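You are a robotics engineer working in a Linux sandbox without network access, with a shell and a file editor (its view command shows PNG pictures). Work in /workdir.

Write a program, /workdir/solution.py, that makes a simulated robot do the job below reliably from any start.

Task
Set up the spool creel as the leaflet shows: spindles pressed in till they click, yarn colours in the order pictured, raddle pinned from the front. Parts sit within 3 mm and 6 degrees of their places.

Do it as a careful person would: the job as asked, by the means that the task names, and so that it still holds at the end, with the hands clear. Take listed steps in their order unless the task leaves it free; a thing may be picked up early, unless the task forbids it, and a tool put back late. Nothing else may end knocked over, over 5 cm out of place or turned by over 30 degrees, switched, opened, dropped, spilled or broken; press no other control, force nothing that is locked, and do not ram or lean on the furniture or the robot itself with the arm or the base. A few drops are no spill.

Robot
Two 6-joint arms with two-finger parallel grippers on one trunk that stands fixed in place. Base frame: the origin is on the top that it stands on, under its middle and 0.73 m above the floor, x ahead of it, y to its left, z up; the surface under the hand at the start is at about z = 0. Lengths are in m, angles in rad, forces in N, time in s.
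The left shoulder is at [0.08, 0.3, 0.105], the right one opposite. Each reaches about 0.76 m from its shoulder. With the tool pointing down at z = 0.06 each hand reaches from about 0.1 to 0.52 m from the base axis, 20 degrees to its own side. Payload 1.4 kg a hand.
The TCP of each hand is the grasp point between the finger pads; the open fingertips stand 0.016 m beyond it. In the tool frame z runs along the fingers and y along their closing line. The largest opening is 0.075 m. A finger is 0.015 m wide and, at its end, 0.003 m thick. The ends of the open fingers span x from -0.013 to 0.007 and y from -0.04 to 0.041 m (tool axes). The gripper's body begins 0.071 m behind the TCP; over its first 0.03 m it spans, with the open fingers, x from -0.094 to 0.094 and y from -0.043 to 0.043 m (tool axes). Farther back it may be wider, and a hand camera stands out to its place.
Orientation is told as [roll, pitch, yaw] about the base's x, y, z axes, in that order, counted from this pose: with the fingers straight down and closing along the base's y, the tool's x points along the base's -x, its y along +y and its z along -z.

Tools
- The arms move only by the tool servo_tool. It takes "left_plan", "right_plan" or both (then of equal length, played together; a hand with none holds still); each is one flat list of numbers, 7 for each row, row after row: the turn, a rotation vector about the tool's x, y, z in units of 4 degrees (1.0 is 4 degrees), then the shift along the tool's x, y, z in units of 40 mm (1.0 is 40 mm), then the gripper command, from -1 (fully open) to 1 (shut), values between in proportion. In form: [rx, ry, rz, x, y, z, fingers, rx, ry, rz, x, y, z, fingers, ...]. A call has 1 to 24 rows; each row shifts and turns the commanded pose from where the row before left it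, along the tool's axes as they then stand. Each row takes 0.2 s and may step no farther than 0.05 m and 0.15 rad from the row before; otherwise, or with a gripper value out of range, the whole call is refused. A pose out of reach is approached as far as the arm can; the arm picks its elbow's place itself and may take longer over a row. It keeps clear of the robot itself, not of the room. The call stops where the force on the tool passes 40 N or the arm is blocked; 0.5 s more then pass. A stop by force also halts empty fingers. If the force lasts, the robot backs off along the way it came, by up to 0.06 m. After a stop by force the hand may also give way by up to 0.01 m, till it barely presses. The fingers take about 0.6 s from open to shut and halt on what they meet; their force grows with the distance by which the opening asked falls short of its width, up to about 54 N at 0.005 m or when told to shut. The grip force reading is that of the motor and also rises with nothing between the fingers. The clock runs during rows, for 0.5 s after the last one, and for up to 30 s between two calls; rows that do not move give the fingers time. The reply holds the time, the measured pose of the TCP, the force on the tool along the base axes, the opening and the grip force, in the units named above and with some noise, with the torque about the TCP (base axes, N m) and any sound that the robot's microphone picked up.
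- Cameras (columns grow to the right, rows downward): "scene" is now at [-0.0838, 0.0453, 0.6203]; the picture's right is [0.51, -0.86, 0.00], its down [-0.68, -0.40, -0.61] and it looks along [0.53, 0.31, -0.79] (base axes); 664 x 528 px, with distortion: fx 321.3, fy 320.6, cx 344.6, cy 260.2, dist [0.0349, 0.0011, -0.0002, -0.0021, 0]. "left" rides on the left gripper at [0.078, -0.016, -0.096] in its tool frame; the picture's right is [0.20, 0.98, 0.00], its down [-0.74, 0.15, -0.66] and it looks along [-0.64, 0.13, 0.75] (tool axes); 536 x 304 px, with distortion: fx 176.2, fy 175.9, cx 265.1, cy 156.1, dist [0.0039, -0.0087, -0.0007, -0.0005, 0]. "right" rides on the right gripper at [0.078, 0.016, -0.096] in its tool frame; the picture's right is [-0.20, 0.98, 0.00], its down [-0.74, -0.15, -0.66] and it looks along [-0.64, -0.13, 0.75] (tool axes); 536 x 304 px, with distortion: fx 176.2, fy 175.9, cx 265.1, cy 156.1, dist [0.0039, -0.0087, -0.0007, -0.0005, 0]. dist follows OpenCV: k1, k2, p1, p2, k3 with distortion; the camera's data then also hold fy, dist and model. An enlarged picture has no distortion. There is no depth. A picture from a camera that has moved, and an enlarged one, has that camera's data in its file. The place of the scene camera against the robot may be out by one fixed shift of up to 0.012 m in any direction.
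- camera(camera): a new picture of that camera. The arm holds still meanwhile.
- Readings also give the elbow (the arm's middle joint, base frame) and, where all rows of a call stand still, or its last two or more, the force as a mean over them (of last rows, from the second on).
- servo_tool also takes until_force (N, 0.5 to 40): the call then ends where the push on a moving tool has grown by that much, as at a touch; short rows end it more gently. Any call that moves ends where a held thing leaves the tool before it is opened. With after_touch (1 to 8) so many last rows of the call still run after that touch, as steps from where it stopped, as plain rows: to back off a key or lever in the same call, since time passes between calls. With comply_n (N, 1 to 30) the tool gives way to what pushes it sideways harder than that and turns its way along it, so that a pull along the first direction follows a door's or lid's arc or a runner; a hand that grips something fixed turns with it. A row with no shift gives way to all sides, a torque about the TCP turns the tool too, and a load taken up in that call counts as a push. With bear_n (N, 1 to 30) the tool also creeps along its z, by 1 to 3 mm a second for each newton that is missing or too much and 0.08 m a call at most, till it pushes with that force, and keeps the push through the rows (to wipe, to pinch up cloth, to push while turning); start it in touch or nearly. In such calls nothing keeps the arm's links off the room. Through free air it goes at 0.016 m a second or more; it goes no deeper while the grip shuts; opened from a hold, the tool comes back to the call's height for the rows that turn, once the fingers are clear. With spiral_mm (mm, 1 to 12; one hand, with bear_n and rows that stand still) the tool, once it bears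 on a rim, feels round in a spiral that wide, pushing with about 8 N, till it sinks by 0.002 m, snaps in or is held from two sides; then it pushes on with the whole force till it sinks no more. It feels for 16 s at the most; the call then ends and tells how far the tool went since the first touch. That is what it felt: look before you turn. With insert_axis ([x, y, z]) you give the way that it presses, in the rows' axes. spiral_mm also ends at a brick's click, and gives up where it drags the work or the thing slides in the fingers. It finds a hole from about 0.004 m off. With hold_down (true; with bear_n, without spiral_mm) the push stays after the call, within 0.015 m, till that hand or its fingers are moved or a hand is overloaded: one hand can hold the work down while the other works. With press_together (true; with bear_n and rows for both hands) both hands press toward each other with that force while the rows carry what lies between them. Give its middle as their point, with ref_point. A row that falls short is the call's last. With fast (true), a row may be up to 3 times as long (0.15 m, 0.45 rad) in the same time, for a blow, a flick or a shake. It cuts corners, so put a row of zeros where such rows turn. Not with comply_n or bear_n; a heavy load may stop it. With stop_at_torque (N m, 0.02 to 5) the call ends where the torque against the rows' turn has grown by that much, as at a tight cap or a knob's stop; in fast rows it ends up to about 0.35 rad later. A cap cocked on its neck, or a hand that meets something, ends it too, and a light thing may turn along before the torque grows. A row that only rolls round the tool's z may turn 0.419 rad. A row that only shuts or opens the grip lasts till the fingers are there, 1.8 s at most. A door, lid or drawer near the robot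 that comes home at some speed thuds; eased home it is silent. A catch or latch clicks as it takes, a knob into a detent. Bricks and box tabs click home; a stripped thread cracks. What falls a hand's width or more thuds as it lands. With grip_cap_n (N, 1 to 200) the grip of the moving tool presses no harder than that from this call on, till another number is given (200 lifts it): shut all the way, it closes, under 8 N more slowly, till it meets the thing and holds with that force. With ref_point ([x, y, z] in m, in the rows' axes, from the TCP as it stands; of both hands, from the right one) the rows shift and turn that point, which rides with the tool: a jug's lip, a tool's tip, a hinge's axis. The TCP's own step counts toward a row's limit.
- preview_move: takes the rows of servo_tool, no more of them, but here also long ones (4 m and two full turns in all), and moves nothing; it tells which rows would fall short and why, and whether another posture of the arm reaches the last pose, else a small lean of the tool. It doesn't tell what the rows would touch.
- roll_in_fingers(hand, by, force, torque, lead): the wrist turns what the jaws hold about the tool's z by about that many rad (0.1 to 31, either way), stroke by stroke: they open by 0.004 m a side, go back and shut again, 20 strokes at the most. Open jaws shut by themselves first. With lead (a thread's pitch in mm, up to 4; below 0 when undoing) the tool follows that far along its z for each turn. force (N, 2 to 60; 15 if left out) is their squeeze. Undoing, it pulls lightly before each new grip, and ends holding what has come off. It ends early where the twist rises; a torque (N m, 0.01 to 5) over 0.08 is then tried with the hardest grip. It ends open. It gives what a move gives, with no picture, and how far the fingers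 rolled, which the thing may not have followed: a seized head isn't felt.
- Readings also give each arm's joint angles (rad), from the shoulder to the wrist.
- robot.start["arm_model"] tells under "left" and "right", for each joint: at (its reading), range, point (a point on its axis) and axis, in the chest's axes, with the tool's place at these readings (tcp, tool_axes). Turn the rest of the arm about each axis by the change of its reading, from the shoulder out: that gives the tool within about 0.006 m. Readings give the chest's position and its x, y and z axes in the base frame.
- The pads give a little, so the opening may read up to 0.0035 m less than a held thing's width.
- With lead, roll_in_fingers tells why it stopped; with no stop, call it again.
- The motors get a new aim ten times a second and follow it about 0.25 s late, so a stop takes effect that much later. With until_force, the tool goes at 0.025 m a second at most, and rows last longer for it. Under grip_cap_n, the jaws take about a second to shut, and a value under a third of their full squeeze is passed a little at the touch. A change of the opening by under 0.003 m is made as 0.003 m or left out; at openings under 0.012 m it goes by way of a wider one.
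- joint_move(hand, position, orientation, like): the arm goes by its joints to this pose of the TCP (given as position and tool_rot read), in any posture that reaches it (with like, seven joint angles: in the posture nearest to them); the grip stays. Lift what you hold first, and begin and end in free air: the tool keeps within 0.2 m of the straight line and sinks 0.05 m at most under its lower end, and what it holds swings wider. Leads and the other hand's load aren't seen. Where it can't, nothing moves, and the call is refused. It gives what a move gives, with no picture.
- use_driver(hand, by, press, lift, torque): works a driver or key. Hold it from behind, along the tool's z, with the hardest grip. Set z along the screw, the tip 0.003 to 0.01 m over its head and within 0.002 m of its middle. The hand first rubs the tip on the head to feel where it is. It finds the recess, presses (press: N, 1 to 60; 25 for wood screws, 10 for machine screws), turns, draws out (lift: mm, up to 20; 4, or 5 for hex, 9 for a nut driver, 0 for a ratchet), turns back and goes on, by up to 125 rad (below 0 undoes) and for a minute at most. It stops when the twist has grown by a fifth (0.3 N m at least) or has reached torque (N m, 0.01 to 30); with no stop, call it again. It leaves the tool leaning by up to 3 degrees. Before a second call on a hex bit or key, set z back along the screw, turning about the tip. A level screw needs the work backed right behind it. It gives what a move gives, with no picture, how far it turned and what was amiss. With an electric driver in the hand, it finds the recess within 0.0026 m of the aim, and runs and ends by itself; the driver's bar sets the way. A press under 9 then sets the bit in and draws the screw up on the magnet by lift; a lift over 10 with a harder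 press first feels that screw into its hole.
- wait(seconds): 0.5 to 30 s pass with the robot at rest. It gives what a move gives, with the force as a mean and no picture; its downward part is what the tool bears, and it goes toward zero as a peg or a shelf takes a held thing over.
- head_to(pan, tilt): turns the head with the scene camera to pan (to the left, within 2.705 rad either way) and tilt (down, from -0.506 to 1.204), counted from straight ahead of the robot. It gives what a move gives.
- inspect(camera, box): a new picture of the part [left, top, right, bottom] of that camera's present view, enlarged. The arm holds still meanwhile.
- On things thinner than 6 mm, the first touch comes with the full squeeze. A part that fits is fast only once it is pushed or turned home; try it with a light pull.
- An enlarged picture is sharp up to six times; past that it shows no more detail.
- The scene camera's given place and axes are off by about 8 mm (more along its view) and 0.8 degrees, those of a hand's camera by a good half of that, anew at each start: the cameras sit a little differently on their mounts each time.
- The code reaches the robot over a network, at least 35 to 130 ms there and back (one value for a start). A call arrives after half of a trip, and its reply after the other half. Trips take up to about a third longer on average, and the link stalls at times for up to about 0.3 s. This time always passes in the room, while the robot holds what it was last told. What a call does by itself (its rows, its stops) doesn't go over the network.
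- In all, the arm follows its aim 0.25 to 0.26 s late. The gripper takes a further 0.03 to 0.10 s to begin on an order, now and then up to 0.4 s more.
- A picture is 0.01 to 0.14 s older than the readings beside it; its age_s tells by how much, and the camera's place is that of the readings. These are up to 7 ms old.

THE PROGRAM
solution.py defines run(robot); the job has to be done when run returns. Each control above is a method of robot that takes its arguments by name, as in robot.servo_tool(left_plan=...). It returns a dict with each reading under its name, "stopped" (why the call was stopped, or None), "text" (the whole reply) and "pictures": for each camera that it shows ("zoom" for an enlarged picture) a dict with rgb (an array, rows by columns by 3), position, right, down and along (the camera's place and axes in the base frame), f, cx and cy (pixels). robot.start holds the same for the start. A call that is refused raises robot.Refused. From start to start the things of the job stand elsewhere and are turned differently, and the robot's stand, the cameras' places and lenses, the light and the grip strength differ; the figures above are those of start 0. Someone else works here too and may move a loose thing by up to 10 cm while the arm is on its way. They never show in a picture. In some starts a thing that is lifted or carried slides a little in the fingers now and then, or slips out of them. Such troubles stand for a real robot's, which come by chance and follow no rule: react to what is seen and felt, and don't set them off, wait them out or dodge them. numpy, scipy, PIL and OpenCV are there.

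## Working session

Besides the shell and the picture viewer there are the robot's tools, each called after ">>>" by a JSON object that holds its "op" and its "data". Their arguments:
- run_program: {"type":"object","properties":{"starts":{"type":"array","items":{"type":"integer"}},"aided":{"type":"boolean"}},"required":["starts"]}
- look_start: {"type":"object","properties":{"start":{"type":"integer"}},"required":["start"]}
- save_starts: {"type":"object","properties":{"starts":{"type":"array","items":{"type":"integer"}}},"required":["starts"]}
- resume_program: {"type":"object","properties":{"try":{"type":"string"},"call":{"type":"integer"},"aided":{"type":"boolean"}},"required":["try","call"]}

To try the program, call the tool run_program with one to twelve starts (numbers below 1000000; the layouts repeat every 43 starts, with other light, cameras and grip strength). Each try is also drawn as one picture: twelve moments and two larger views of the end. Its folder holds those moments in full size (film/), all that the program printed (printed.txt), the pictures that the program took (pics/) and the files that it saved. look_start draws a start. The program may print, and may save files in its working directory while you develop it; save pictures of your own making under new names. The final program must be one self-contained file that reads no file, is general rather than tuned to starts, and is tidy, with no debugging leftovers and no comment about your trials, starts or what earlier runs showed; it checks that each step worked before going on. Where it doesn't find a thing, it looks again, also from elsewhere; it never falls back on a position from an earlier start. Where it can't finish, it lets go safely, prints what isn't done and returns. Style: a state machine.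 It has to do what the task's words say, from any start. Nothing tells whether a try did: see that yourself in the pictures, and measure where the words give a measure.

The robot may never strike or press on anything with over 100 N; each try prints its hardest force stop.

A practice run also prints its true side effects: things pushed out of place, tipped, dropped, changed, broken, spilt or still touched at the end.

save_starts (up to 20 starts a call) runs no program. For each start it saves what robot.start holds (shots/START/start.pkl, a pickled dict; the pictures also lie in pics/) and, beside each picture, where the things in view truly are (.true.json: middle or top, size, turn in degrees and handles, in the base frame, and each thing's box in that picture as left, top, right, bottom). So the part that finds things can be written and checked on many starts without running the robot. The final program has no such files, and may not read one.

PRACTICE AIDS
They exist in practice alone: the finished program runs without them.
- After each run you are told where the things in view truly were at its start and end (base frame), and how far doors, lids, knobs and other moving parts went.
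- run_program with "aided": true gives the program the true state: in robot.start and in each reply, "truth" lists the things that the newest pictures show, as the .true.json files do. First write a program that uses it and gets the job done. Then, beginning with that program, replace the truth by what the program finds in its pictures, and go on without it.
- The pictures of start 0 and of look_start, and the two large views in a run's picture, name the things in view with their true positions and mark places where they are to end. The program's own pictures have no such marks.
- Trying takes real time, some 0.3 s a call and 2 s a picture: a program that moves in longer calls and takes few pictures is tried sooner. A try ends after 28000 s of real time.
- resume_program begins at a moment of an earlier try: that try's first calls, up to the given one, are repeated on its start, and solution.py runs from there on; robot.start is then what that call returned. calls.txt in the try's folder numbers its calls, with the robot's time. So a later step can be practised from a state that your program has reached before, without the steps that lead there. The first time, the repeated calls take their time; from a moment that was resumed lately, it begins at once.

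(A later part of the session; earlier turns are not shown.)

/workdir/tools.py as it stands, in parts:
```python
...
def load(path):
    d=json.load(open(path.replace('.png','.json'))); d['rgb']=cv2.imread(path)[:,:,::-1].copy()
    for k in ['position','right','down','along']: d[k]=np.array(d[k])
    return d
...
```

```bash
cd /workdir; cat src/e_robot.py src/f_plan.py
```

```text
# ----------------------------------------------------------------------------------------------
# The robot: cameras and arms that learn how far they truly lie from their readings
# ----------------------------------------------------------------------------------------------

class Setback(Exception):
    """A step did not work out; the job looks again and tries anew."""


class Camera:
    """A camera whose true pose hangs on a vector of errors, kept by a Kalman filter."""

    def __init__(self, robot, name, spreads):
        self.robot, self.name = robot, name
        self.errors, self.covariance = np.zeros(len(spreads)), np.diag(np.square(spreads))
        picture = robot.start["pictures"][name]
        self.f, self.centre = picture["f"], np.array([picture["cx"], picture["cy"]])
        self.size = np.array(picture["rgb"].shape[1::-1])

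    def eye(self, errors=None):
        raise NotImplementedError

    def slopes(self):
        here = self.eye()
        return np.array([gap(here, self.eye(self.errors + 1e-6 * e)) / 1e-6 for e in np.eye(len(self.errors))]).T

    def spread(self):
        slopes = self.slopes()
        return slopes @ self.covariance @ slopes.T

    def learn(self, step, covariance, slopes=None):
        """Takes in that the camera lies a step from where it was thought, known to that covariance."""
        slopes = self.slopes() if slopes is None else slopes
        before = slopes @ self.covariance @ slopes.T
        gain = self.covariance @ slopes.T @ np.linalg.inv(before)
        self.errors = self.errors + gain @ step
        self.covariance = self.covariance - gain @ (before - covariance) @ gain.T

    def pixels(self, points):
        local = apply(inverse(self.eye()), points)
        return local[:, :2] / np.maximum(local[:, 2:], 0.02) * self.f + self.centre

    def picture(self, low=None, high=None):
        """An enlarged picture of the pixels from low to high, or of the whole view."""
        low, high = (np.zeros(2), self.size) if low is None else np.clip([low, high], 0, self.size)
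        half = self.size / 2 * np.clip(np.max((high - low) / self.size), 1 / 6, 1)
        middle = np.clip((low + high) / 2, half, self.size - half)
        box = [int(round(v)) for v in (*(middle - half), *(middle + half))]
        view = View(self.robot.inspect(camera=self.name, box=box)["pictures"]["zoom"])
        view.eye = self.eye()
        return view

    def picture_of(self, points, border=0.05):
        pixels = self.pixels(points)
        return self.picture(pixels.min(0) - border * self.f, pixels.max(0) + border * self.f)


class Head(Camera):
    def __init__(self, robot):
        super().__init__(robot, "scene", [0.008] * 3 + [0.8 * DEG] * 3)
        self.told = camera_pose(robot.start["pictures"]["scene"])
        self.pan, self.tilt = robot.start["head pan, tilt"]

    def eye(self, errors=None):
        return self.told @ nudged(np.eye(4), self.errors if errors is None else errors)

    def turn_to(self, pan, tilt):
        self.robot.head_to(pan=float(pan), tilt=float(tilt))
        self.told = camera_pose(self.robot.camera(camera="scene")["pictures"]["scene"])
        self.covariance = self.covariance + np.diag([0.006 ** 2] * 3 + [0.005 ** 2] * 3) * abs(pan - self.pan)
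        self.pan, self.tilt = pan, tilt


class Arm(Camera):
    """An arm with its hand camera. Joint angles q are as read; poses are the true ones."""

    BASE, OFFSET, GAIN, SAG, PLAY, MOUNT = (slice(k, k + 6) for k in range(0, 36, 6))
    PLAY_SPREAD = np.array([0.004, 0.003, 0.003, 0.004, 0.005, 0.005])
    USUAL = np.array([0, 0.3, 0, 1.0, 0, 0])
    STICKING = np.array([0.0013, 0.0035, 0.0028, 0.011, 0.007, 0.009])
    STIFFNESS = np.array([200, 400, 400, 22, 14, 11])

    def __init__(self, robot, side):
        super().__init__(robot, side, np.r_[0.008, 0.008, 0.003, 0.003, 0.003, 0.01, [0.04] * 6, [0.015] * 6,
                                            1e-6, 0.02, 0.02, 0.02, 0.01, 1e-6, self.PLAY_SPREAD, [0.004] * 3, [0.007] * 3])
        self.sign = 1 if side == "left" else -1
        self.stand = pose((0.06, 0.3 * self.sign, 0))
        self.q = self.held = self.grip = None
        self.clicked = self.calibrated = False
        self.take(robot.start)
        self.aim, self.asked = self.q, min(self.opening, WIDEST)
        self.mount = inverse(self.stand @ self.read) @ camera_pose(robot.start["pictures"][side])
        self.balls = hand_balls(self.mount[:3, 3])

    def take(self, reply):
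        """Keeps a reply's readings. The play in each joint is the less known the farther it has turned."""
        rotation = Rotation.from_euler("xyz", reply[self.name + "_tool_rot"]).as_matrix() @ DOWN
        self.read = inverse(self.stand) @ pose(reply[self.name + "_position"], rotation)
        self.opening, self.force = reply[self.name + "_opening"], np.array(reply[self.name + "_contact_force"])
        before, self.q = self.q, joints_for(self.read)
        if before is not None:
            kept = np.ones(len(self.errors))
            kept[self.PLAY] = np.exp(-np.abs(self.q - before) / 0.3 - 0.02)
            self.errors = self.errors * kept
            self.covariance = self.covariance * np.outer(kept, kept)
            self.covariance[self.PLAY, self.PLAY] += np.diag((1 - kept[self.PLAY] ** 2) * self.PLAY_SPREAD ** 2)

    def bend(self, q, errors):
        """How far the joints truly are from the readings q."""
        pitches = np.cumsum(q[..., 1:4], -1)
        levers = np.stack([0.9 * np.sin(pitches[..., 0]), 0.6 * np.cos(pitches[..., 1] - 0.2), 0.2 * np.cos(pitches[..., 2])], -1)
        load = np.zeros(q.shape)
        load[..., 1:4] = np.cumsum(levers[..., ::-1], -1)[..., ::-1]
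        load[..., 4] = np.sin(q[..., 4])
        return errors[self.OFFSET] + errors[self.PLAY] + errors[self.GAIN] * (q - self.USUAL) + errors[self.SAG] * load

    def links(self, q=None, errors=None):
        q, errors = self.q if q is None else q, self.errors if errors is None else errors
        return nudged(self.stand, errors[self.BASE]) @ link_poses(q + self.bend(q, errors))

    def tool(self, q=None, errors=None):
        return self.links(q, errors)[..., -1, :, :]

    def seat(self, errors=None):
        """The camera's pose in the tool's frame."""
        return nudged(self.mount, (self.errors if errors is None else errors)[self.MOUNT])

    def eye(self, errors=None):
        return self.tool(errors=errors) @ self.seat(errors)

    def joints(self, tools):
        """The readings at which the tool truly has these poses."""
        true = joints_for(inverse(nudged(self.stand, self.errors[self.BASE])) @ tools)
        q = true
        for _ in range(3):
            q = true - self.bend(q, self.errors)
        return q

    def fit_fingers(self, view):
        """Finds how the camera sits on the hand from the fingers in its picture."""
        edges, seat = finger_edges(self.opening), self.seat()
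        fit = Fit(lambda x: [(view, edges, inverse(nudged(seat, x)), ())], self.covariance[self.MOUNT, self.MOUNT]).run(30, 40)
        if fit.support[0] > 0.7:
            self.learn(fit.x, fit.covariance, np.eye(len(self.errors))[self.MOUNT])
        return fit.support[0] > 0.7

    def play(self, path, opening=None, free=True, **options):
        """Aims the joints along a path and returns the reply. free tells that the hand touches nothing."""
        self.asked = self.asked if opening is None else float(np.clip(opening, 0, WIDEST))
        if joint_room(np.array(path)).min() < -0.04:
            raise Setback("the hand can't reach that far")
        for first in range(0, len(path), 24):
            rows, last = [], tool_pose(self.aim)
            for aim in tool_pose(path[first:first + 24]):
                step = inverse(last) @ aim
                spin = turn_vector(step[:3, :3])
                scale = min(1, 0.149 / max(norm(spin), 1e-9), 0.0495 / max(norm(step[:3, 3]), 1e-9))
                rows += [*(scale * spin / (4 * DEG)), *(scale * step[:3, 3] / 0.04), 1 - 2 * self.asked / WIDEST]
                last = last @ pose(scale * step[:3, 3], turn(scale * spin))
            reply = self.robot.servo_tool(**{self.name + "_plan": [float(v) for v in rows]}, **options)
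            self.take(reply)
            self.clicked |= "snap" in reply["text"] or "click" in reply["text"]
            self.aim = self.q if reply["stopped"] else joints_for(last)
            trace_call(self, path, options, reply)  #DEV
            if reply["stopped"]:
                break
        if free:
            self.aim = (self.aim + self.q + np.clip(self.aim - self.q, -self.STICKING, self.STICKING)) / 2
        else:
            self.covariance[self.PLAY, self.PLAY] += np.diag(self.PLAY_SPREAD ** 2)
        if self.held:
            self.held.pose = self.tool() @ self.grip
        return reply

    def led(self, path):
        """The aims at which the sticking joints follow a path."""
        leads, lead = [], np.clip(self.aim - self.q, -self.STICKING, self.STICKING)
        for move in np.diff(np.vstack([self.q, path]), axis=0):
            lead = lead + (np.sign(move) * self.STICKING - lead) * np.tanh(np.abs(move) / self.STICKING)
            leads.append(lead)
        return path + np.array(leads)

    def sweep(self, *goals, opening=None):
        """Moves through free air, straight in the joints and easing into each goal."""
        for goal in goals:
            note('   sweep', self.name[0], self.q, '->', goal)  #DEV
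            fine = tool_pose(np.linspace(self.q, goal, 21))
            steps = np.array([gap(a, b) for a, b in itertools.pairwise(fine)])
            count = int(30 * max(norm(steps[:, :3], 1).max() / 0.044, norm(steps[:, 3:], 1).max() / 0.14)) + 2
            shares = np.minimum(np.arange(1, count + 3)[:, None] / count, 1)
            reply = self.play(self.led(self.q + (3 * shares ** 2 - 2 * shares ** 3) * (goal - self.q)), opening)
            if reply["stopped"] or norm(gap(self.read, tool_pose(goal))[:3]) > 0.025:
                raise Setback("the arm was stopped on its way")

    def slide(self, goal, stride=0.01, **options):
        """Moves the tool along a straight line to a pose."""
        start = self.tool()
        step = gap(start, goal)
        count = int(max(norm(step[:3]) / stride, norm(step[3:]) / (5 * stride))) + 1
        shares = np.minimum(np.arange(1, count + 2) / count, 1)
        return self.play(self.led(self.joints(np.array([nudged(start, share * step) for share in shares]))), **options)

    def levers(self, point):
        """How each joint shifts and turns a point of the tool."""
        here, *moved = self.tool(self.q + 1e-5 * np.vstack([np.zeros(6), np.eye(6)])) @ pose(point)
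        return np.array([gap(here, there) for there in moved]) / 1e-5

    def steer(self, point, steps, shifts, **options):
        """Takes a point of the tool through small steps and shifts from where it is.

        The wrist is soft and sticks, so it takes part in the steps alone; the three stiff joints make the shifts.
        """
        levers = self.levers(point)
        path = self.q + np.linalg.solve(levers.T, np.transpose(steps)).T
        path[:, :3] += np.linalg.solve(levers[:3, :3].T, np.transpose(shifts)).T
        return self.play(self.led(path), comply_n=30, **options)

    def settle(self, goal, point=(0, 0, 0), within=0.0007, lean=0.015, calls=5, **options):
        """Brings the tool to a pose, judged at one of its points."""
        for left in range(calls, 0, -1):
            miss = gap(self.tool() @ pose(point), goal @ pose(point))
            askew = norm(miss[3:]) > lean and left > calls / 2
            if norm(miss[:3]) < within and not askew:
                return
            if norm(miss[:3]) > 0.006 or norm(miss[3:]) > 0.05:
                reply = self.slide(goal, **options)
            else:
                reply = self.steer(point, [miss * askew] * 2, [miss[:3] * (not askew)] * 2, **options)
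            if reply["stopped"]:
                raise Setback("the hand met something")

    def bear(self, goal, point, force):
        """Aims beyond a pose, so that a point of the tool pushes there with a force."""
        aim = self.joints(goal) + self.levers(point)[:, :3] @ force / self.STIFFNESS
        return self.play(self.aim + np.outer((0.35, 0.7, 1, 1), aim - self.aim), free=False)

    def set_fingers(self, opening, **options):
        return self.play([self.aim] * 3, opening, **options)


# ----------------------------------------------------------------------------------------------
# Planning: how to hold a part, and ways that keep clear of everything
# ----------------------------------------------------------------------------------------------

FAR = 0.03
STANDOFF = 0.05
SLACK = 0.018
RELEASE = 0.008
MAST = Shape().rod((0, 0), 2, 0, 0.06, 0.06).rod((0, 0), 2, 0, 0.7, 0.032)
TUCKED = np.array([0, -0.25, 0.05, 1.3, 0, 0])

Place = collections.namedtuple("Place", "pose way seat")
Hold = collections.namedtuple("Hold", "arm grasp cost tool")


class Room:
    """Everything that an arm has to keep clear of."""

    def __init__(self, arms):
        self.arms, self.things, self.clutter = arms, [], None

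    def clearance(self, arm, q, opening, load=None, skip=(), seats=()):
        """Least distance of the arm from anything, for each row of q. load is a kind and its grip.

        Things in skip are left out, and the load may touch its seats and the table that they are on.
        """
        links = arm.links(q)
        sets = [(5, finger_balls(opening)), (5, arm.balls)]
        if load:
            sets.append((5, np.c_[apply(load[1], load[0].balls[:, :3]), load[0].balls[:, 3]]))
        sets += list(LINK_BALLS.items())
        points = np.concatenate([balls[:, :3] @ links[:, k, :3, :3].transpose(0, 2, 1) + links[:, k, None, :3, 3] for k, balls in sets], 1)
        radii = np.concatenate([balls[:, 3] for _, balls in sets])
        ends = np.cumsum([len(balls) for _, balls in sets])
        own = np.ones(len(radii), bool)
        own[ends[1]:ends[2]] = not load
        least = np.minimum(np.where(own | (not seats), points[..., 2] - radii, FAR).min(1), FAR)

        hand = ends[2 if load else 1]
        for k in (0, 1):
            local = (points[:, :hand] - links[:, k, None, :3, 3]) @ links[:, k, :3, :3]
            near = np.flatnonzero((norm(local[..., :2], -1) < 0.13).ravel())
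            np.minimum.at(least, near // hand, LINKS[k].distance(local.reshape(-1, 3)[near]) - radii[near % hand])

        others = [(thing.kind.shape, thing.pose, thing in seats) for thing in self.things if thing not in skip]
        others += [(shape, link, False) for other in self.arms if other is not arm for shape, link in zip(LINKS, other.links())]
        flat, count = points.reshape(-1, 3), len(radii)
        for shape, placed, seat in others + [(MAST, np.eye(4), False)]:
            corners = apply(placed, shape.corners())
            near = np.arange(len(flat))
            for axis in (1, 0, 2):
                values, reach = flat[near, axis], radii[near % count] + FAR
                near = near[(values > corners[:, axis].min() - reach) & (values < corners[:, axis].max() + reach)]
            near = near[own[near % count]] if seat else near
            if len(near):
                np.minimum.at(least, near // count, shape.distance(apply(inverse(placed), flat[near])) - radii[near % count])
        if self.clutter:
            least = np.minimum(least, (self.clutter.distance(flat).reshape(-1, count) - radii).min(1))
        return least

    def holds(self, arm, part, grasp, place, grip=None, opening=None):
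        """Tool poses that hold the part at a place, one for each turn that looks alike, and their costs."""
        grip = inverse(grasp.tool) if grip is None else grip
        opening = grasp.width + RELEASE if opening is None else opening
        tools = place.pose @ part.kind.turns @ inverse(grip)
        backed = np.stack([tools @ pose(-EZ * STANDOFF * share) for share in (0, 0.3, 0.6, 1)], 1)
        lifted = np.stack([tools + pose(place.way * share) - np.eye(4) for share in (0, 0.3, 0.6, 1)], 1)
        q = arm.joints(np.concatenate([backed, lifted], 1))
        room = joint_room(q).min(1)
        costs = np.full(len(tools), np.inf)
        good = (room > 0.04) & (np.nan_to_num(q[..., 2], nan=-9).min(1) > -1.05) & (np.abs(np.diff(q[:, :4], axis=1)).max((1, 2)) < 0.5)
        if good.any():
            empty = self.clearance(arm, q[good, :4].reshape(-1, 6), opening, skip=[part])
            laden = self.clearance(arm, q[good, 4:].reshape(-1, 6), grasp.width, (part.kind, grip), [part], place.seat)
            clear = np.minimum(empty, laden).reshape(-1, 4).min(1)
            at = q[good, 0]
            costs[good] = np.where(clear > 0.0015, 0.012 / (clear.clip(0) + 0.001), np.inf) + 0.06 / room[good].clip(0, 0.3) \
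                + 0.15 * at[:, 5] ** 2 + 0.4 * at[:, 4] ** 2 + 0.5 * np.minimum(at[:, 2] + 0.3, 0) ** 2
        return tools, costs

    def options(self, part, place, picking):
        """The best hold of the part at a place, for each arm and grasp."""
        found = []
        for arm, grasp in itertools.product(self.arms, part.kind.grasps):
            tools, costs = self.holds(arm, part, grasp, place, opening=grasp.width + SLACK if picking else None)
            found.append(Hold(arm, grasp, costs.min(), tools[costs.argmin()]))
        return found

    def viewpoints(self, arm, target, distance):
        """Joint angles at which the hand's camera has a point in plain view, the handiest first."""
        seat = arm.seat()
        ahead = seat[:3, 3] + distance * unit(np.array([-0.4, -0.3 * np.sign(seat[1, 3]), 1]))
        outward = np.arctan2(*(target - arm.stand[:3, 3])[1::-1])
        tools = np.array([pose(target, turn(EZ * (outward + yaw * DEG)) @ turn(-EY * tilt * DEG) @ DOWN) @ pose(-ahead)
                          for yaw in range(-120, 121, 20) for tilt in range(-45, 61, 15)])
        q = arm.joints(tools)
        q = q[joint_room(q) > 0.1]
        q = q[self.clearance(arm, q, arm.asked) > 0.015] if len(q) else q
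        return q[np.argsort(0.3 * q[:, 5] ** 2 + q[:, 4] ** 2 + 0.1 / joint_room(q).clip(0, 0.4))]

    @staticmethod
    def raised(arm, q, height):
        """Joint angles with the tool so much higher, leaning outward as far as it needs to."""
        tool = shifted(arm.tool(q), EZ * height)
        across = np.array([np.sin(q[0]), -np.cos(q[0]), 0])
        found = arm.joints(np.array([nudged(tool, np.r_[0, 0, 0, across * lean]) for lean in np.arange(0, 1.2, 0.1)]))
        return next((row for row in found if joint_room(row) > 0.04), q)

    def way(self, arm, goal, opening):
        """Joint angles to pass through so as to reach the goal, or None."""
        start, load = arm.q, arm.held and (arm.held.kind, arm.grip)
        skip = [arm.held] if arm.held else []
        ends = np.array([start, goal])
        end_room, end_at = self.clearance(arm, ends, opening, load, skip), arm.tool(ends)[:, :3, 3]
        lowest = np.vstack([apply(arm.grip, arm.held.kind.corners) if load else np.zeros((0, 3)), [EZ * FINGERTIP]])

        def heights(q):
            tools = arm.tool(q)
            return (lowest @ tools[:, 2, :3].T + tools[:, 2, 3]).min(0)

        def judge(vias):
            legs = list(itertools.pairwise([start, *vias, goal]))
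            lengths = [np.abs((b - a) * (0.5, 0.5, 0.4, 0.25, 0.2, 0.15)).sum() for a, b in legs]
            q = np.vstack([np.linspace(a, b, int(length / 0.025) + 3) for (a, b), length in zip(legs, lengths)])
            away = arm.tool(q)[:, None, :3, 3] - end_at
            wanted = np.minimum(0.02, (end_room + 0.2 * norm(away, -1)).min(1) - 0.002)
            short = np.maximum(wanted - self.clearance(arm, q, opening, load, skip), 0)
            low = np.minimum(0.1, (heights(ends) + norm(away[..., :2], -1)).min(1) - 0.01) - heights(q)
            return sum(lengths) + 0.1 * len(vias) + 8 * max(low.max(), 0) + 30 * short.sum() + 5 * short.any(), not short.any(), vias

        def tucked(q):
            return np.r_[q[0], TUCKED[1:]]

        ups = [[self.raised(arm, q, height) for height in (0.05, 0.1, 0.15)] for q in ends]
        choices = [[]] + [[q] for q in ups[0] + ups[1]] + [[a, b] for a in ups[0] for b in ups[1]]
        choices += [[ups[0][k], tucked(start), tucked(goal), ups[1][k]] for k in (0, 1)]
        choices += [[ups[0][1], tucked((start + goal) / 2), ups[1][1]]]
        judged = [judge([])]
        if not judged[0][1] or judged[0][0] > 0.3:
            judged += [judge(vias) for vias in choices[1:]]
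        random = np.random.default_rng(len(self.things))
        for _ in range(250):
            judged.sort(key=lambda entry: entry[0])
            if judged[0][1]:
                return [*judged[0][2], goal]
            vias = np.array(judged[random.integers(min(4, len(judged)))][2] or [(start + goal) / 2])
            vias = vias + random.normal(0, random.choice((0.08, 0.25)), vias.shape) * (random.random((len(vias), 1)) < 0.6)
            judged.append(judge(list(np.clip(vias, JOINT_LOW + 0.2, JOINT_HIGH - 0.05))))
        return None
```

```bash
cd /workdir; cat src/g_look.py src/j_skills.py
```

```text
# ----------------------------------------------------------------------------------------------
# Measuring things whose place is roughly known
# ----------------------------------------------------------------------------------------------

FIXTURES = (BOARD, RACK, HOLDER, BLOCK, RESTS)


def sliding(thing, shift, spin=0.0):
    """Spreads of a thing that may lie elsewhere on its level and be turned on it."""
    upright = thing.kind.round and abs(thing.pose[2, 2]) > 0.9
    return np.array([shift, shift, 0, 0, 0, 0 if upright else spin])


def wobbling(shift, lean):
    """Spreads of a thing that may be off in every way."""
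    return np.array([shift] * 3 + [lean] * 3)


class Sight:
    """One picture, fitted to the camera's error, the loose things' poses and the grip of a held one.

    loose maps things to their spreads in the room's axes, gripped are those of the held part in
    the tool's axes, and marks are things whose poses are taken as known.
    """

    def __init__(self, room, camera, views, loose=None, gripped=None, marks=None):
        self.camera, self.views, self.view, self.loose = camera, views, views[0], dict(loose or {})
        self.held = camera.held if gripped is not None else None
        self.marks = [t for t in room.things if t.kind in FIXTURES and t not in self.loose] if marks is None else marks
        self.eye = camera.eye()
        spreads = list(self.loose.values()) + ([gripped] if self.held else [])
        self.used = np.r_[np.ones(6), *spreads] > 0
        covariance = np.diag(np.r_[np.zeros(6), *spreads] ** 2)
        covariance[:6, :6] = camera.spread()
        if self.held and gripped[0] < 0.003:
            ray = unit(camera.grip[:3, 3] - camera.seat()[:3, 3])
            across = np.eye(3) - 0.97 * np.outer(ray, ray)
            covariance[-6:-3, -6:-3] = across @ covariance[-6:-3, -6:-3] @ across
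        self.covariance = covariance[self.used][:, self.used]

        back = inverse(self.eye)
        self.hiders = [(t, t.kind.shape, back @ t.pose, 0.0002) for t in room.things if self.shows(t.corners())]
        for arm in room.arms:
            if arm is camera:
                self.hiders.append((arm, gripper_shape(arm.opening), inverse(arm.seat()), 0.0005))
            else:
                self.hiders += [(arm, shape, back @ link, 0.004) for shape, link in zip(LINKS, arm.links())
                                if self.shows(apply(link, shape.corners()))]
        self.things = list(self.loose) + ([self.held] if self.held else []) + [t for t in self.marks if self.shows(t.corners())]
        self.fit, self.support, self.count = None, {}, {}

    def shows(self, corners):
        local = apply(inverse(self.eye), corners)
        pixels = self.view.pixels(local)
        return local[:, 2].max() > 0 and (pixels.max(0) > -20).all() and (pixels.min(0) < self.view.size + 20).all()

    def state(self, x):
        """The camera's pose, the loose things' poses and the grip at the parameters x."""
        steps = np.zeros(len(self.used))
        steps[self.used] = x
        steps = steps.reshape(-1, 6)
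        poses = {t: nudged(t.pose @ pose(t.pivot), step) @ pose(-t.pivot) for t, step in zip(self.loose, steps[1:])}
        grip = self.held and nudged(pose(PAD), steps[-1]) @ pose(-PAD) @ self.camera.grip
        return nudged(self.eye, steps[0]), poses, grip

    def scene(self, x):
        eye, poses, grip = self.state(x)
        placed = {t: inverse(eye) @ poses.get(t, t.pose) for t in self.things}
        if self.held:
            placed[self.held] = inverse(self.camera.seat()) @ grip
        return [(view, t.kind.shape, placed[t], [(shape, placed.get(owner, at), grow) for owner, shape, at, grow in self.hiders if owner is not t])
                for view in self.shown for t in self.things]

    def run(self):
        self.shown, spread = self.views[:1], 0.0
        for x in np.linalg.cholesky(self.covariance).T:
            moves = [self.view.pixels(apply(a[2], t.kind.middle)) - self.view.pixels(apply(b[2], t.kind.middle))
                     for t, a, b in zip(self.things, self.scene(0.01 * x), self.scene(0 * x))]
            spread = spread + (norm(np.array(moves), 1) / 0.01) ** 2
        reach = np.clip(2.5 * np.sqrt(np.min(spread) if not self.loose and not self.held else np.max(spread[:len(self.loose) + bool(self.held)])), 8, 70)
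        self.fit = Fit(self.scene, self.covariance).run(int(reach), 12 if reach < 20 else 40)
        self.support, self.count = dict(zip(self.things, self.fit.support)), dict(zip(self.things, self.fit.counts))
        if len(self.views) > 1:
            self.shown = self.views
            self.fit = Fit(self.scene, self.covariance, self.fit.x).run(8, 0)
        trace_sight(self, reach)  #DEV
        return self

    def sees(self, thing, least=0.55):
        return self.count.get(thing, 0) >= 12 and self.support[thing] >= least

    def sees_all(self):
        """Tells whether the loose things and the held one show where the fit has put them."""
        return all(self.sees(thing) for thing in self.things[:len(self.loose) + bool(self.held)])

    def keep(self):
        """Takes over what the fit has found."""
        eye, poses, grip = self.state(self.fit.x)
        self.camera.learn(self.fit.x[:6], self.fit.covariance[:6, :6])
        for view in self.views:
            view.eye = eye
        for thing, placed in poses.items():
            thing.pose = placed
        if self.held:
            self.camera.grip = grip
        if getattr(self.camera, "held", None):
            self.camera.held.pose = self.camera.tool() @ self.camera.grip


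# ----------------------------------------------------------------------------------------------
# Handling one part with one arm
# ----------------------------------------------------------------------------------------------

FIRM_GRIP = np.array([0.001, 0.0003, 0.001, 0.005, 0.015, 0.005])
LOOSE_GRIP = np.array([0.004, 0.0005, 0.004, 0.01, 0.08, 0.02])


class Lost(Setback):
    """The part is not where it was thought to be."""


class Hand:
    """The skills of an arm that is guided by its own camera."""

    def __init__(self, room, arm):
        self.room, self.arm = room, arm

    def travel(self, goal, opening=None):
        opening = self.arm.asked if opening is None else opening
        way = self.room.way(self.arm, goal, self.arm.opening if self.arm.held else max(opening, self.arm.opening))
        if way is None:
            raise Setback("there is no clear way")
        self.arm.sweep(*way, opening=opening)

    def look(self, close, loose=None, gripped=None, marks=None):
        """Measures loose things and the grip from a whole picture and a close one; tells whether they showed."""
        views = [self.arm.picture(), self.arm.picture_of(close)]
        sight = Sight(self.room, self.arm, views, loose, gripped, marks).run()
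        if sight.sees_all():
            sight.keep()
        return sight.sees_all()

    def measure(self, part, shift):
        """Measures a part that stands or lies about so far from its known place."""
        if not self.look(part.corners(), {part: sliding(part, shift, min(20 * shift, 0.1))}):
            raise Lost(f"the {part.name} is not at its place")

    def check_grip(self, close=None, loose=None, marks=None):
        """Measures how the held part sits in the fingers, along with the things that it is to meet."""
        arm, part = self.arm, self.arm.held
        if arm.opening < 0.003:
            arm.held = None
            raise Lost(f"the {part.name} is not in the fingers")
        close = part.corners() if close is None else close
        if not any(self.look(close, loose, grip, marks) for grip in (FIRM_GRIP, LOOSE_GRIP)):
            raise Setback(f"the {part.name} doesn't show in the fingers")

    def grasp(self, part, grasp, source):
        """From the standoff, closes on the part and takes it out of its place."""
        arm, tool = self.arm, grasp.tool
        arm.settle(part.pose @ tool @ pose(-EZ * 0.022), within=0.002, calls=2)
        self.measure(part, 0.001)
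        arm.settle(part.pose @ tool, PAD, 0.001, calls=3)
        for _ in range(3):
            self.measure(part, 0.001)
            miss = gap(pose(PAD), inverse(arm.tool()) @ part.pose @ tool @ pose(PAD))
            if norm(miss[:3]) < 0.0015 and norm(miss[3:]) < 0.03:
                break
            arm.settle(part.pose @ tool, PAD, 0.001, calls=3)
        note('pre-close', miss * 1000)  #DEV
        miss = gap(pose(PAD), inverse(arm.tool()) @ part.pose @ tool @ pose(PAD))
        arm.set_fingers(0, free=False, grip_cap_n=part.kind.squeeze)
        if not -0.005 < arm.opening - grasp.width < 0.002:
            self.let_go(grasp.width + SLACK)
            raise Lost(f"the fingers didn't close on the {part.name}")
        arm.held, arm.grip = part, nudged(pose(PAD), miss * (1, 0, 1, 0, 1, 0)) @ pose(-PAD) @ inverse(tool)
        g0 = arm.grip  #DEV
        if arm.slide(shifted(arm.tool(), source.way), 0.005)["stopped"]:
            raise Setback(f"the {part.name} doesn't come free")
        self.check_grip()
        note('grip off', gap(g0, arm.grip) * 1000, 'w', arm.opening * 1000)  #DEV

    def let_go(self, opening):
        """Opens the fingers and backs them off."""
        self.arm.set_fingers(opening)
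        self.arm.held = None
        self.arm.slide(self.arm.tool() @ pose(-EZ * STANDOFF))

    def offset(self, goal):
        """Where the held part's feet are, in the frame of its goal."""
        part = self.arm.held
        return apply(inverse(goal) @ part.pose, part.kind.feet) - part.kind.feet

    def hover(self, seat, height, within, aside=(0, 0)):
        """Holds the part at a height over its seat, by sight."""
        arm, part = self.arm, self.arm.held
        for _ in range(4):
            arm.settle(seat.pose() @ pose((*aside, height)) @ inverse(arm.grip), arm.grip[:3, 3], within,
                       0.005 if len(part.kind.feet) > 1 else 0.015, 4)
            self.watch(seat)
            if norm(self.offset(seat.pose())[:, :2] - aside, 1).max() < 1.5 * within:
                return

    def watch(self, seat):
        part = self.arm.held
        close = apply(part.pose, part.kind.corners.clip((-0.02, -0.08, 0), (0.02, 0.08, 0.03)))
        self.check_grip(np.vstack([close, apply(seat.pose(), [EZ * part.kind.mouths[0]])]), seat.loose(), seat.marks)
        note('   at', (self.offset(seat.pose()) * 1000).ravel(), gap(np.eye(4), inverse(seat.pose()) @ part.pose)[3:] / DEG, 'F', self.arm.force)  #DEV

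    def stir(self, seat, mouth):
        """Lowers the part through a mouth, circling lightly so that it finds its way in."""
        arm, kind, goal = self.arm, self.arm.held.kind, seat.pose()
        shares = np.minimum(np.arange(1, 25) / 20, 1)
        angles, widths = 2 * np.pi * 3 * shares, np.sqrt(np.sin(np.pi * shares).clip(0))
        heights = 0.001 - (kind.lead + 0.003) * shares - np.r_[np.zeros(20), 0.001, 0.002, 0.002, 0.002]
        heights += mouth - self.offset(goal)[:, 2].mean()
        steps = np.hstack([np.outer(values, goal[:3, 2]) for values in (heights, kind.stir[2] * widths * np.sin(1.6 * angles))])
        shifts = (kind.stir[:2] * widths[:, None] * np.c_[np.cos(angles), np.sin(angles)]) @ goal[:3, :2].T
        arm.steer(arm.grip[:3, 3], steps, shifts, free=False)

    def enter(self, seat, mouth):
        """Brings the part through a mouth, which it meets at that height over its seat."""
        arm, kind = self.arm, self.arm.held.kind
        random = np.random.default_rng(0)
        for attempt in range(8):
            self.hover(seat, mouth + 0.003, 0.0007, random.normal(0, 0.0003 * (attempt // 2), 2))
            self.stir(seat, mouth)
            self.watch(seat)
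            above = self.offset(seat.pose())[:, 2].max() - mouth
            note('RES', kind.name, attempt, 'above %.1f' % (above * 1000), 'IN' if above < -kind.lead - 0.0015 else 'OUT')  #DEV
            if above < -kind.lead - 0.0015:
                return
            arm.slide(shifted(arm.tool(), seat.pose()[:3, 2] * 0.005), 0.003)
        raise Setback(f"the {arm.held.name} doesn't go in")

    def insert(self, seat):
        """From above its seat, puts the held part in and presses it home."""
        arm, kind = self.arm, self.arm.held.kind
        self.watch(seat)
        arm.clicked = False
        for mouth in kind.mouths:
            self.enter(seat, mouth)
        goal = seat.pose()
        home = shifted(arm.tool(), -goal[:3, 2] * self.offset(goal)[:, 2].mean())
        arm.slide(home, 0.005, free=False)
        for force in kind.pushes:
            if not arm.clicked:
                arm.bear(home, arm.grip[:3, 3], -goal[:3, 2] * force)
                note('push', force, self.offset(goal).ravel() * 1000, arm.force)  #DEV
        arm.bear(home, arm.grip[:3, 3], np.zeros(3))
        self.watch(seat)
```

```bash
cd /workdir; cat exp_common.py exp10.py stub.py dev_trace.py build.sh fake.py tools.py lg.sh sh.py t_pin.py
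```

```text
class Seat:
    def __init__(s,board,kind,spot,under=None):
        s.board,s.kind,s.spot,s.under=board,kind,spot,under; s.marks=[board]; s.spin=np.eye(4)
    def loose(s):
        return {s.under:np.array([.0002,.0002,.0002,.008,.008,0 if s.under.kind.round else .01])} if s.under else {}
    def pose(s):
        P=s.board.pose@s.spot@s.spin
        if s.under and s.kind is SPOOL: P=shifted(P,(apply(s.under.pose,(0,0,.106))-apply(P,(0,0,.08)))*(1,1,0))
        if s.under and s.kind is PIN: P=shifted(P,apply(s.under.pose,(0,0,POST_EYE))-apply(P,(0,0,.02)))
        return P
    def place(s,things):
        P=s.pose(); return Place(P,P[:3,2]*(s.kind.mouths[0]+(0.009 if s.kind is RADDLE else 0)+0.014),[t for t in things if t is s.board or t is s.under or (s.kind in(RADDLE,PIN) and t.seated and t.kind in(POST,RADDLE))])
class Job:
    def __init__(s,robot):
        s.robot=robot; s.arms=[Arm(robot,'left'),Arm(robot,'right')]; s.room=Room(s.arms); s.head=Head(robot); s.hands={a:Hand(s.room,a) for a in s.arms}
        s.B,s.room.things=true_things(START); s.board=s.of(BOARD)[0]
        leaf=Kind('leaflet',Shape().box((0,-.21,0),(0.05,.21,.27)))
        s.room.things.append(Thing(leaf,s.B@pose((0.205,-0.02,0),turn(EY*19*DEG))))
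        s.fix=[t for t in s.room.things if t.kind in FIXTURES]
    def of(s,k): return [t for t in s.room.things if t.kind is k]
    def park(s,arm): s.hands[arm].travel(np.r_[arm.sign*2.3,0.2,0,1.1,0,0])
    def calibrate(s,arm):
        arm.calibrated=True
        c=apply(s.B,(0,np.clip(arm.stand[1,3]-s.B[1,3],-0.25,0),0))-arm.stand[:3,3]; az=np.arctan2(c[1],c[0]); far=norm(c)
        for k,(da,q1,q2,q3,q4,q5) in enumerate([(0,-0.1,0.05,1.2,0,0),(0.2,0.25,-0.2,0.9,-0.4,0.7),(-0.2,0.0,0.1,0.9,0.4,-0.7)]):
            q=np.array([az+da,q1+0.2*(far>0.5),q2,q3-0.4*(far>0.5),q4,q5]); s.hands[arm].travel(q)
            if k==0: note('fingers',arm.fit_fingers(arm.picture(np.array([130,90]),np.array([400,243]))),arm.errors[arm.MOUNT]*1000)
            g=Sight(s.room,arm,[arm.picture()]).run()
            if sum(g.support[t]*g.count[t] for t in g.things)>max(60,0.55*sum(g.count.values())): g.keep()
    def move(s,part,seat,side=None):
        src=Place(part.pose,part.pose[:3,2]*0.034 if part.kind is PIN else EZ*0.027,s.fix); dst=seat.place(s.room.things)
        A=s.room.options(part,src,True); Bq=s.room.options(part,dst,False)
        c=[a.cost+b.cost+a.grasp.cost for a,b in zip(A,Bq)]; k=int(np.argmin(c)); a,b=A[k],Bq[k]; g=a.grasp; arm=a.arm; H=s.hands[arm]
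        note('CHOOSE',part.name,arm.name,'tilt',round(tilt_of(g)),apply(g.tool,PAD)*1000,g.width,a.cost,b.cost)
        if not np.isfinite(c[k]): return False
        for o in s.arms:
            if o is not arm and abs(o.q[0])<2: s.park(o)
        if not arm.calibrated: s.calibrate(arm)
        part.pose=a.tool@inverse(g.tool); rel=g.tool
        H.travel(arm.joints(a.tool@pose(-EZ*STANDOFF)),g.width+SLACK)
        H.measure(part,0.003); a=a._replace(tool=part.pose@rel)
        H.grasp(part,g,src)
        seat.spin=inverse(seat.pose())@b.tool@inverse(g.tool); seat.spin[:3,3]=0
        H.travel(arm.joints(shifted(seat.pose(),dst.way)@inverse(arm.grip)))
        H.insert(seat); H.let_go(g.width+RELEASE); part.seated=True
        ok=H.look(part.corners(),{part:wobbling(0.001,0.02)*(1,1,1,1,1,not part.kind.round)},None,[s.board]); e=gap(seat.pose(),part.pose); note('FINAL',part.name,ok,e[:3]*1000,e[3:]/DEG)
        return True
def tilt_of(g):
    z=g.tool[:3,2]; return np.degrees(np.arccos(-z[2]))*np.sign(g.tool[2,0]*-1 or 1)
def run(robot):
    j=Job(Counting(robot))
    for a in j.arms: a.sweep(np.array([0,-0.1,0.03,1.2,0,0]))
    sp=j.of(SPINDLE); n=NSP
    for p,h in list(zip(sp,HOLES))[:n]: j.move(p,Seat(j.board,SPINDLE,flat_pose(*h,0,0.01)))
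    for p,h,u in list(zip(j.of(SPOOL),HOLES,sp))[:n]: j.move(p,Seat(j.board,SPOOL,flat_pose(*h,0,0.036),u))
    po=j.of(POST)
    for p,h in zip(po,SOCKETS): j.move(p,Seat(j.board,POST,flat_pose(*h,0,0.008)))
    j.move(j.of(RADDLE)[0],Seat(j.board,RADDLE,flat_pose(-0.062,0,0,0.061)))
    for p,h,u in zip(j.of(PIN),SOCKETS,po): j.move(p,Seat(j.board,PIN,pose((-0.042,h[1],0.081),turn(-EY*np.pi/2)),u))
NSP=0
import json,pickle
def truth(s):
    T={}
    for c in ['scene','left','right']:
        for t in json.load(open(f'/workdir/shots/{s%43}/pics/000_{c}.true.json'))['things']: T[(t['name'],tuple(t['centre']))]=t
    return list(T.values())
def true_things(s):
    T=truth(s); s%=43
    pin=[t['centre'] for t in T if t['name']=='locking pin']
    bx=pin[0][0]+0.062; by=round((pin[0][1]+0.353-0.01)/0.05)*0.05+0.01 if len(pin)==2 or s!=99 else 0
    B=flat_pose(bx,by)
    out=[Thing(k,B@flat_pose(x,y)) for k,x,y in [(BOARD,0,0),(RACK,.055,-.3),(RACK,.125,-.3),(HOLDER,-.065,-.2575),(BLOCK,-.0575,-.38),(RESTS,.15,0)]]
    out+=[Thing(SPINDLE,B@flat_pose(x,y,0,0.004)) for x in (.055,.125) for y in (-.23,-.3,-.37)]
    out+=[Thing(PIN,B@pose((-0.0368,y,0.028),turn(EY*-92*DEG))) for y in (-.353,-.407)]
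    for t in T:
        c=np.array(t['centre'])
        if 'warp' in t['name']: out.append(Thing(SPOOL,flat_pose(c[0],c[1]),t['name'].split()[0]))
        if 'raddle' in t['name']: out.append(Thing(RADDLE,flat_pose(c[0],c[1],(t['yaw']+90)*DEG,c[2]-0.025)))
        if 'post' in t['name'] and t['tilt']==0: out.append(Thing(POST,flat_pose(c[0],c[1],(t['yaw']+90)*DEG)))
    return B,out
import sys, os, time, pickle
np.set_printoptions(precision=2,suppress=True,linewidth=200)
_log=open('out.txt','w',buffering=1); _n={'pic':0,'call':0,'t':0}
def note(*a): print('[%d %.0fs]'%(_n['call'],_n['t']),*a,file=_log)
def trace_call(arm,path,options,reply):
    _n['t']=reply['t']
    e=gap(tool_pose(path[-1]),arm.read)
    extra={k:v for k,v in reply.items() if not k.startswith(('left_','right_','chest','head')) and k not in('t','text','pictures','stopped') and 'allow' not in k and 'stops' not in k}
    if options or reply['stopped'] or extra or VERBOSE:
        note('  ',arm.name[0],len(path),'rows',{k:v for k,v in options.items() if k!='insert_axis'} or '','err',e[:3]*1000,((path[-1]-arm.q)*1000).round().astype(int),'F',arm.force,'w %.1f'%(arm.opening*1000),'g',reply[arm.name+'_grasp_force'],(reply['stopped'] or '')[:90].replace('stopped in row','').replace('; the commanded pose is',''),list(extra.values()) or '')
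def trace_sight(s,reach):
    ims=[]
    for v in s.views:
        im=cv2.resize(v.rgb,None,fx=1.5,fy=1.5,interpolation=cv2.INTER_CUBIC); ims.append(im)
        for view,shape,P,h in s.scene(s.fit.x):
            if view is not v: continue
            pts,_=visible_edges(view,shape,P,h,600)
            for u in view.pixels(apply(P,pts)): cv2.circle(im,tuple((((u+.5)*1.5-.5)*16).astype(int).tolist()),12,(0,255,255),-1,cv2.LINE_AA,4)
    im=np.hstack(ims); v=s.view
    _n['pic']+=1; cv2.putText(im,str(_n['pic']),(4,18),0,0.6,(255,0,255),2); cv2.imwrite('fit%03d.jpg'%_n['pic'],im[:,:,::-1],[1,85])
    x=np.zeros(len(s.used)); x[s.used]=s.fit.x; x=x.reshape(-1,6)*np.r_[[1000]*3,[1/DEG]*3]
    note('   pic',_n['pic'],s.camera.name[0],'f%d r%d'%(v.f,reach),' '.join('%s %.2f/%d'%(t.kind.name.split()[-1],s.support[t],s.count[t]) for t in s.things if s.count[t]),'|',' '.join(str(r.round(1)) for r in x))
class Counting:
    def __init__(s,r): s._r=r; s.start=r.start; s.Refused=r.Refused
    def __getattr__(s,k):
        f=getattr(s._r,k)
        def g(**kw):
            _n['call']+=1; return f(**kw)
        return g
VERBOSE=False
START=int(os.getcwd().split('start')[-1].split('_')[0]) if 'start' in os.getcwd() else 0
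#!/bin/bash
# build.sh expN.py  -> dev solution with an experiment
cd /workdir
cat src/[a-j]_*.py dev_trace.py stub.py exp_common.py $1 > solution.py
python3 -m py_compile solution.py
"""Kinematic stand-in for the robot, to catch plain coding errors: python3 fake.py START"""
import sys,os,pickle,runpy,numpy as np
from scipy.spatial.transform import Rotation as Rot
s=int(sys.argv[1]); os.makedirs(f'/tmp/fake_start{s}',exist_ok=True); os.chdir(f'/tmp/fake_start{s}')
D=np.diag([-1.,1,-1])
class Robot:
    class Refused(Exception): pass
    def __init__(r): r.start=pickle.load(open(f'/workdir/shots/{s}/start.pkl','rb')); r.now={k:v for k,v in r.start.items() if k not in('pictures','arm_model')}
    def servo_tool(r,**kw):
        for side in('left','right'):
            if side+'_plan' in kw:
                rows=np.array(kw[side+'_plan']).reshape(-1,7); assert len(rows)<=24 and np.abs(rows[:,6]).max()<=1
                p=np.array(r.now[side+'_position']); R=Rot.from_euler('xyz',r.now[side+'_tool_rot']).as_matrix()@D
                for w in rows: p=p+R@w[3:6]*.04; R=R@Rot.from_rotvec(np.radians(w[:3]*4)).as_matrix()
                r.now[side+'_position']=list(p); r.now[side+'_tool_rot']=list(Rot.from_matrix(R@D).as_euler('xyz')); r.now[side+'_opening']=(1-rows[-1,6])*.0375
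        return dict(r.now)
    def wait(r,**kw): return dict(r.now)
    head_to=wait
    def camera(r,camera): return {'pictures':r.start['pictures']}
    def inspect(r,camera,box):
        d=dict(r.start['pictures'][camera]); k=d['rgb'].shape[1]/(box[2]-box[0]); d.update(f=d['f']*k,cx=(d['cx']-box[0])*k,cy=(d['cy']-box[1])*k,rgb=d['rgb']*0+100)
        return {'pictures':{'zoom':d}}
runpy.run_path('/workdir/solution.py')['run'](Robot())
import numpy as np, cv2, json, pickle, glob
from scipy.spatial.transform import Rotation as Rot
np.set_printoptions(precision=4,suppress=True,linewidth=170)
def load(path):
    d=json.load(open(path.replace('.png','.json'))); d['rgb']=cv2.imread(path)[:,:,::-1].copy()
    for k in ['position','right','down','along']: d[k]=np.array(d[k])
    return d
def Rm(d): return np.array([d['right'],d['down'],d['along']]).T
def ray(d,u,v): return Rm(d)@np.array([(u-d['cx'])/d['f'],(v-d['cy'])/d.get('fy',d['f']),1])
def onz(d,u,v,z):
    r=ray(d,u,v); return d['position']+r*(z-d['position'][2])/r[2]
def sheet(ims,cols,path,scale=1):
    h=max(i.shape[0] for i in ims); w=max(i.shape[1] for i in ims)
    rows=(len(ims)+cols-1)//cols; o=np.zeros((rows*h,cols*w,3),np.uint8)
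    for k,i in enumerate(ims): o[k//cols*h:k//cols*h+i.shape[0],k%cols*w:k%cols*w+i.shape[1]]=i
    if scale!=1: o=cv2.resize(o,None,fx=scale,fy=scale,interpolation=cv2.INTER_AREA if scale<1 else cv2.INTER_CUBIC)
    cv2.imwrite(path,o[:,:,::-1])
def plot(series,title='',size=(330,260),tick=10):
    im=np.full((size[1],size[0],3),255,np.uint8); P=np.vstack([np.c_[x,y] for x,y in series if len(x)]); lo,hi=P.min(0)-1,P.max(0)+1
    f=lambda p:(int((p[0]-lo[0])/(hi[0]-lo[0])*(size[0]-1)),int((hi[1]-p[1])/(hi[1]-lo[1])*(size[1]-1)))
    for a in (0,1):
        for v in np.arange(np.ceil(lo[a]/tick)*tick,hi[a],tick):
            p,q=lo.copy(),hi.copy(); p[a]=q[a]=v; cv2.line(im,f(p),f(q),(120,120,120) if v==0 else (220,220,220))
    for (x,y),c in zip(series,[(0,0,255),(255,0,0),(0,160,0),(0,0,0)]):
        for p in zip(x,y): cv2.circle(im,f(p),2,c,-1)
    cv2.putText(im,str(title),(4,14),0,0.5,(0,0,0)); cv2.rectangle(im,(0,0),(size[0]-1,size[1]-1),(0,0,0)); return im
#!/bin/bash
# lg.sh RUN pattern
p=$1; [ "$1" = - ] && p=""; d=$(ls -d /workdir/runs/$p* | tail -1)
grep -E "$2" $d/out.txt | cut -c1-${3:-170}
import sys,glob,cv2,numpy as np
from tools import sheet
# sh.py RUN cols scale n1 n2 ...   (fit pictures)
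d=sorted(glob.glob(f'/workdir/runs/{sys.argv[1]}*'))[-1] if sys.argv[1]!='-' else sorted(glob.glob('/workdir/runs/*'))[-1]
sheet([cv2.imread(f'{d}/fit{int(k):03d}.jpg')[:,:,::-1] for k in sys.argv[4:]],int(sys.argv[2]),'/workdir/view/a.png',float(sys.argv[3]))
for f in 'a_geom b_body c_vision d_kit e_robot f_plan'.split(): exec(open(f'/workdir/src/{f}.py').read())
exec(open('stub.py').read())
import time,sys
class R: pass
seen=set()
for s in range(43):
    r=R(); r.start=pickle.load(open(f'shots/{s}/start.pkl','rb'))
    arms=[Arm(r,'left'),Arm(r,'right')]; room=Room(arms); B,room.things=true_things(s)
    key=tuple(B[:2,3].round(2))
    if key in seen: continue
    seen.add(key)
    for a in arms: a.q=np.r_[a.sign*2.3,0.2,0,1.0,0,0]
    room.things=[t for t in room.things if t.kind not in (SPOOL,SPINDLE,POST,RADDLE)]
    room.things+=[Thing(SPINDLE,B@flat_pose(*h,0,0.01)) for h in HOLES]+[Thing(SPOOL,B@flat_pose(*h,0,0.034)) for h in HOLES]+[Thing(POST,B@flat_pose(*h,0,0.008)) for h in SOCKETS]+[Thing(RADDLE,B@flat_pose(-0.062,0,0,0.061))]
    of=lambda k:[t for t in room.things if t.kind is k]
    fix=[t for t in room.things if t.kind in(BOARD,RACK,BLOCK,RESTS)]
    def tl(g): return round(np.degrees(np.arctan2(-g.tool[2,0],-g.tool[2,2])))
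    def show(O):
        d={}
        for o in O:
            if np.isfinite(o.cost): k=o.arm.name[0].upper()+str(tl(o.grasp)); d[k]=min(d.get(k,99),o.cost+o.grasp.cost)
        return d
    P=[show(room.options(p,Place(p.pose,p.pose[:3,2]*0.043,fix),True)) for p in of(PIN)]
    print(s,key,'pick',[' '.join(p) for p in P] if '-v' in sys.argv else '')
    for h in SOCKETS:
        D=show(room.options(of(PIN)[0],Place(B@pose((-0.042,h[1],0.081),turn(-EY*90*DEG)),-EX*0.043,of(POST)+of(RADDLE)),False))
        print('    y=%.3f'%(h[1]+key[1]),' '.join('%s:%.1f%s'%(k,v,'*'*sum(k in p for p in P)) for k,v in D.items()))
```

View /workdir/start0/pics/000_scene.png

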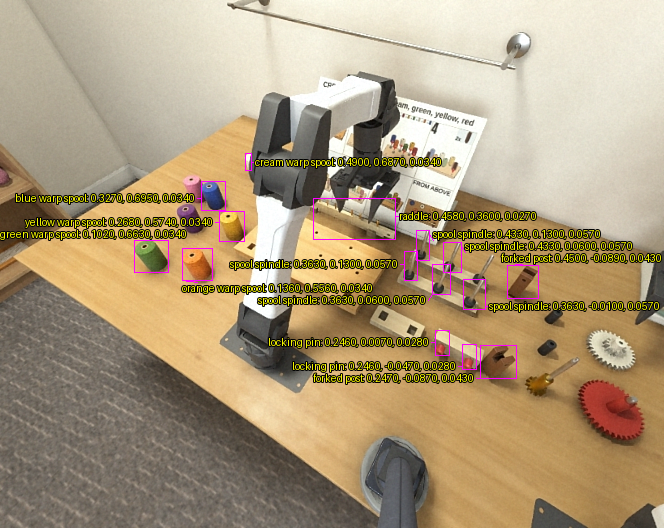

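```bash
cd /workdir; ls runs | tail -50 | tr '\n' ' '; python3 - <<'E'
import pickle,numpy as np
from tools import *
L=pickle.load(open('runs/010_start0/log.pkl','rb'))
print(type(L),len(L))
for l in L:
    if isinstance(l,dict): print({k:(getattr(v,'shape',None) or (v if not isinstance(v,(dict,str)) else type(v))) for k,v in list(l.items())[:12]})
    else: print([type(x) if isinstance(x,dict) else x for x in l])
E
cat exp3.py exp2.py | head -40
```

```text
002_start1 005_start0 006_start0 007_start0 008_start0 009_start15 009_start25 009_start35 010_start0 010_start13 010_start2 010_start36 010_start39 010_start40 010_start5 010_start9 011_start35 011_start78 012_start0 013_start0 014_start0 015_start0 016_start0 017_start0 017_start22 018_start0 019_start0 020_start0 021_start0 022_start0 023_start0 024_start0 025_start0 026_start0 027_start0 028_start0 029_start0 030_start0 031_start0 032_start0 033_start0 034_start0 035_start0 036_start0 037_start0 038_start0 <class 'tuple'> 4
{'stopped': None, 'text': <class 'str'>, 't': 0.0, 'left_position': [0.3992, 0.2969, 0.1131], 'left_tool_rot': [-0.007, -0.007, 0.009], 'left_contact_force': [-0.6, -0.7, 0.6], 'left_wrist_torque': [-0.01, 0.0, 0.01], 'left_opening': 0.0751, 'left_grasp_force': 0.1, 'left_joint angles': [0.003, 0.428, 0.0, 1.349, 1.358, 1.564, 0.014], 'left_elbow': [0.19, 0.2989, 0.345], 'right_position': [0.3992, -0.2964, 0.1305]}
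def press(arm,down,force,spiral,rows=3,**kw):
    ax=arm.tool()[:3,:3].T@down
    r=arm.play(np.array([arm.q]*rows),bear_n=force,spiral_mm=spiral,insert_axis=[float(v) for v in ax],**kw)
    note('TEXT',[l for l in r['text'].split('\n') if not l.startswith(('left','right','chest','head','t:'))])
    return r
def run(robot):
    j=Job(Counting(robot))
    for a in j.arms: a.sweep(np.array([0,-0.1,0.03,1.2,0,0]))
    L,R=j.arms
    j.park(R); j.calibrate(L)
    for k,(p,h) in enumerate(list(zip(j.of(SPINDLE),HOLES))[:6]):
        src=Place(p.pose,EZ*0.027,j.fix); dst=Place(j.B@flat_pose(*h,0,0.009),EZ*0.03,j.fix)
        a,b=j.choose(p,src,dst,'left',lambda g: abs(tilt_of(g)-[45,30,15,0,30,15][k])<1)
        j.pick(p,a,src); goal=j.goal_of(b)
        j.travel(L,L.joints(goal@pose(EZ*0.035)@inverse(L.grip)))
        j.align(L,goal,0.026,[j.board],n=1,tol=0.001)
        j.align(L,goal,0.019,[j.board],n=1,tol=0.001)
        j.where(L,goal)
        r=press(L,-EZ,28,4); j.where(L,goal)
        if k==0: print(r['text'])
        j.look(L,np.vstack([p.corners()]),None,np.array([.001,.0003,.001,.005,.015,.005]),[j.board],0.1); j.where(L,goal)
        j.release(L,b)
        j.look(L,p.corners(),{p:wobbling(0.002,0.02)},None,[j.board]); e=gap(goal,p.pose); note('final',e[:3]*1000,e[3:]/DEG)
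def run(robot):
    j=Job(Counting(robot)); L,R=j.arms
    L.sweep(np.array([0,-0.1,0.03,1.2,0,0]))
    q=np.array([0,-0.05,0.4,0.7,0,0]); L.sweep(q)
    def row(dq,**kw):
        st=inverse(tool_pose(q))@tool_pose(q+dq)
        r=robot.servo_tool(left_plan=[*map(float,turn_vector(st[:3,:3])/(4*DEG)),*map(float,st[:3,3]/0.04),-1],**kw); L.take(r); return r
    for jn,step in [(0,1),(1,1),(2,1),(3,3),(4,3)]:
        for sg in (1,-1):
            out=[]; oth=[]; F=[]
            for k in range(16):
                b=L.q; row(sg*step*0.001*np.eye(6)[jn]); d=(L.q-b)*1000; out.append(d[jn]); oth.append(np.abs(np.delete(d,[jn,3,4,5])).max()); F.append(L.force[[1,2,0,0,1][jn]])
            note(jn,sg*step,np.array(out).round(1),'\n    other',np.array(oth).round(1),'\n    F',np.array(F))Traceback (most recent call last):
  File "<stdin>", line 7, in <module>
TypeError: 'float' object is not iterable
```

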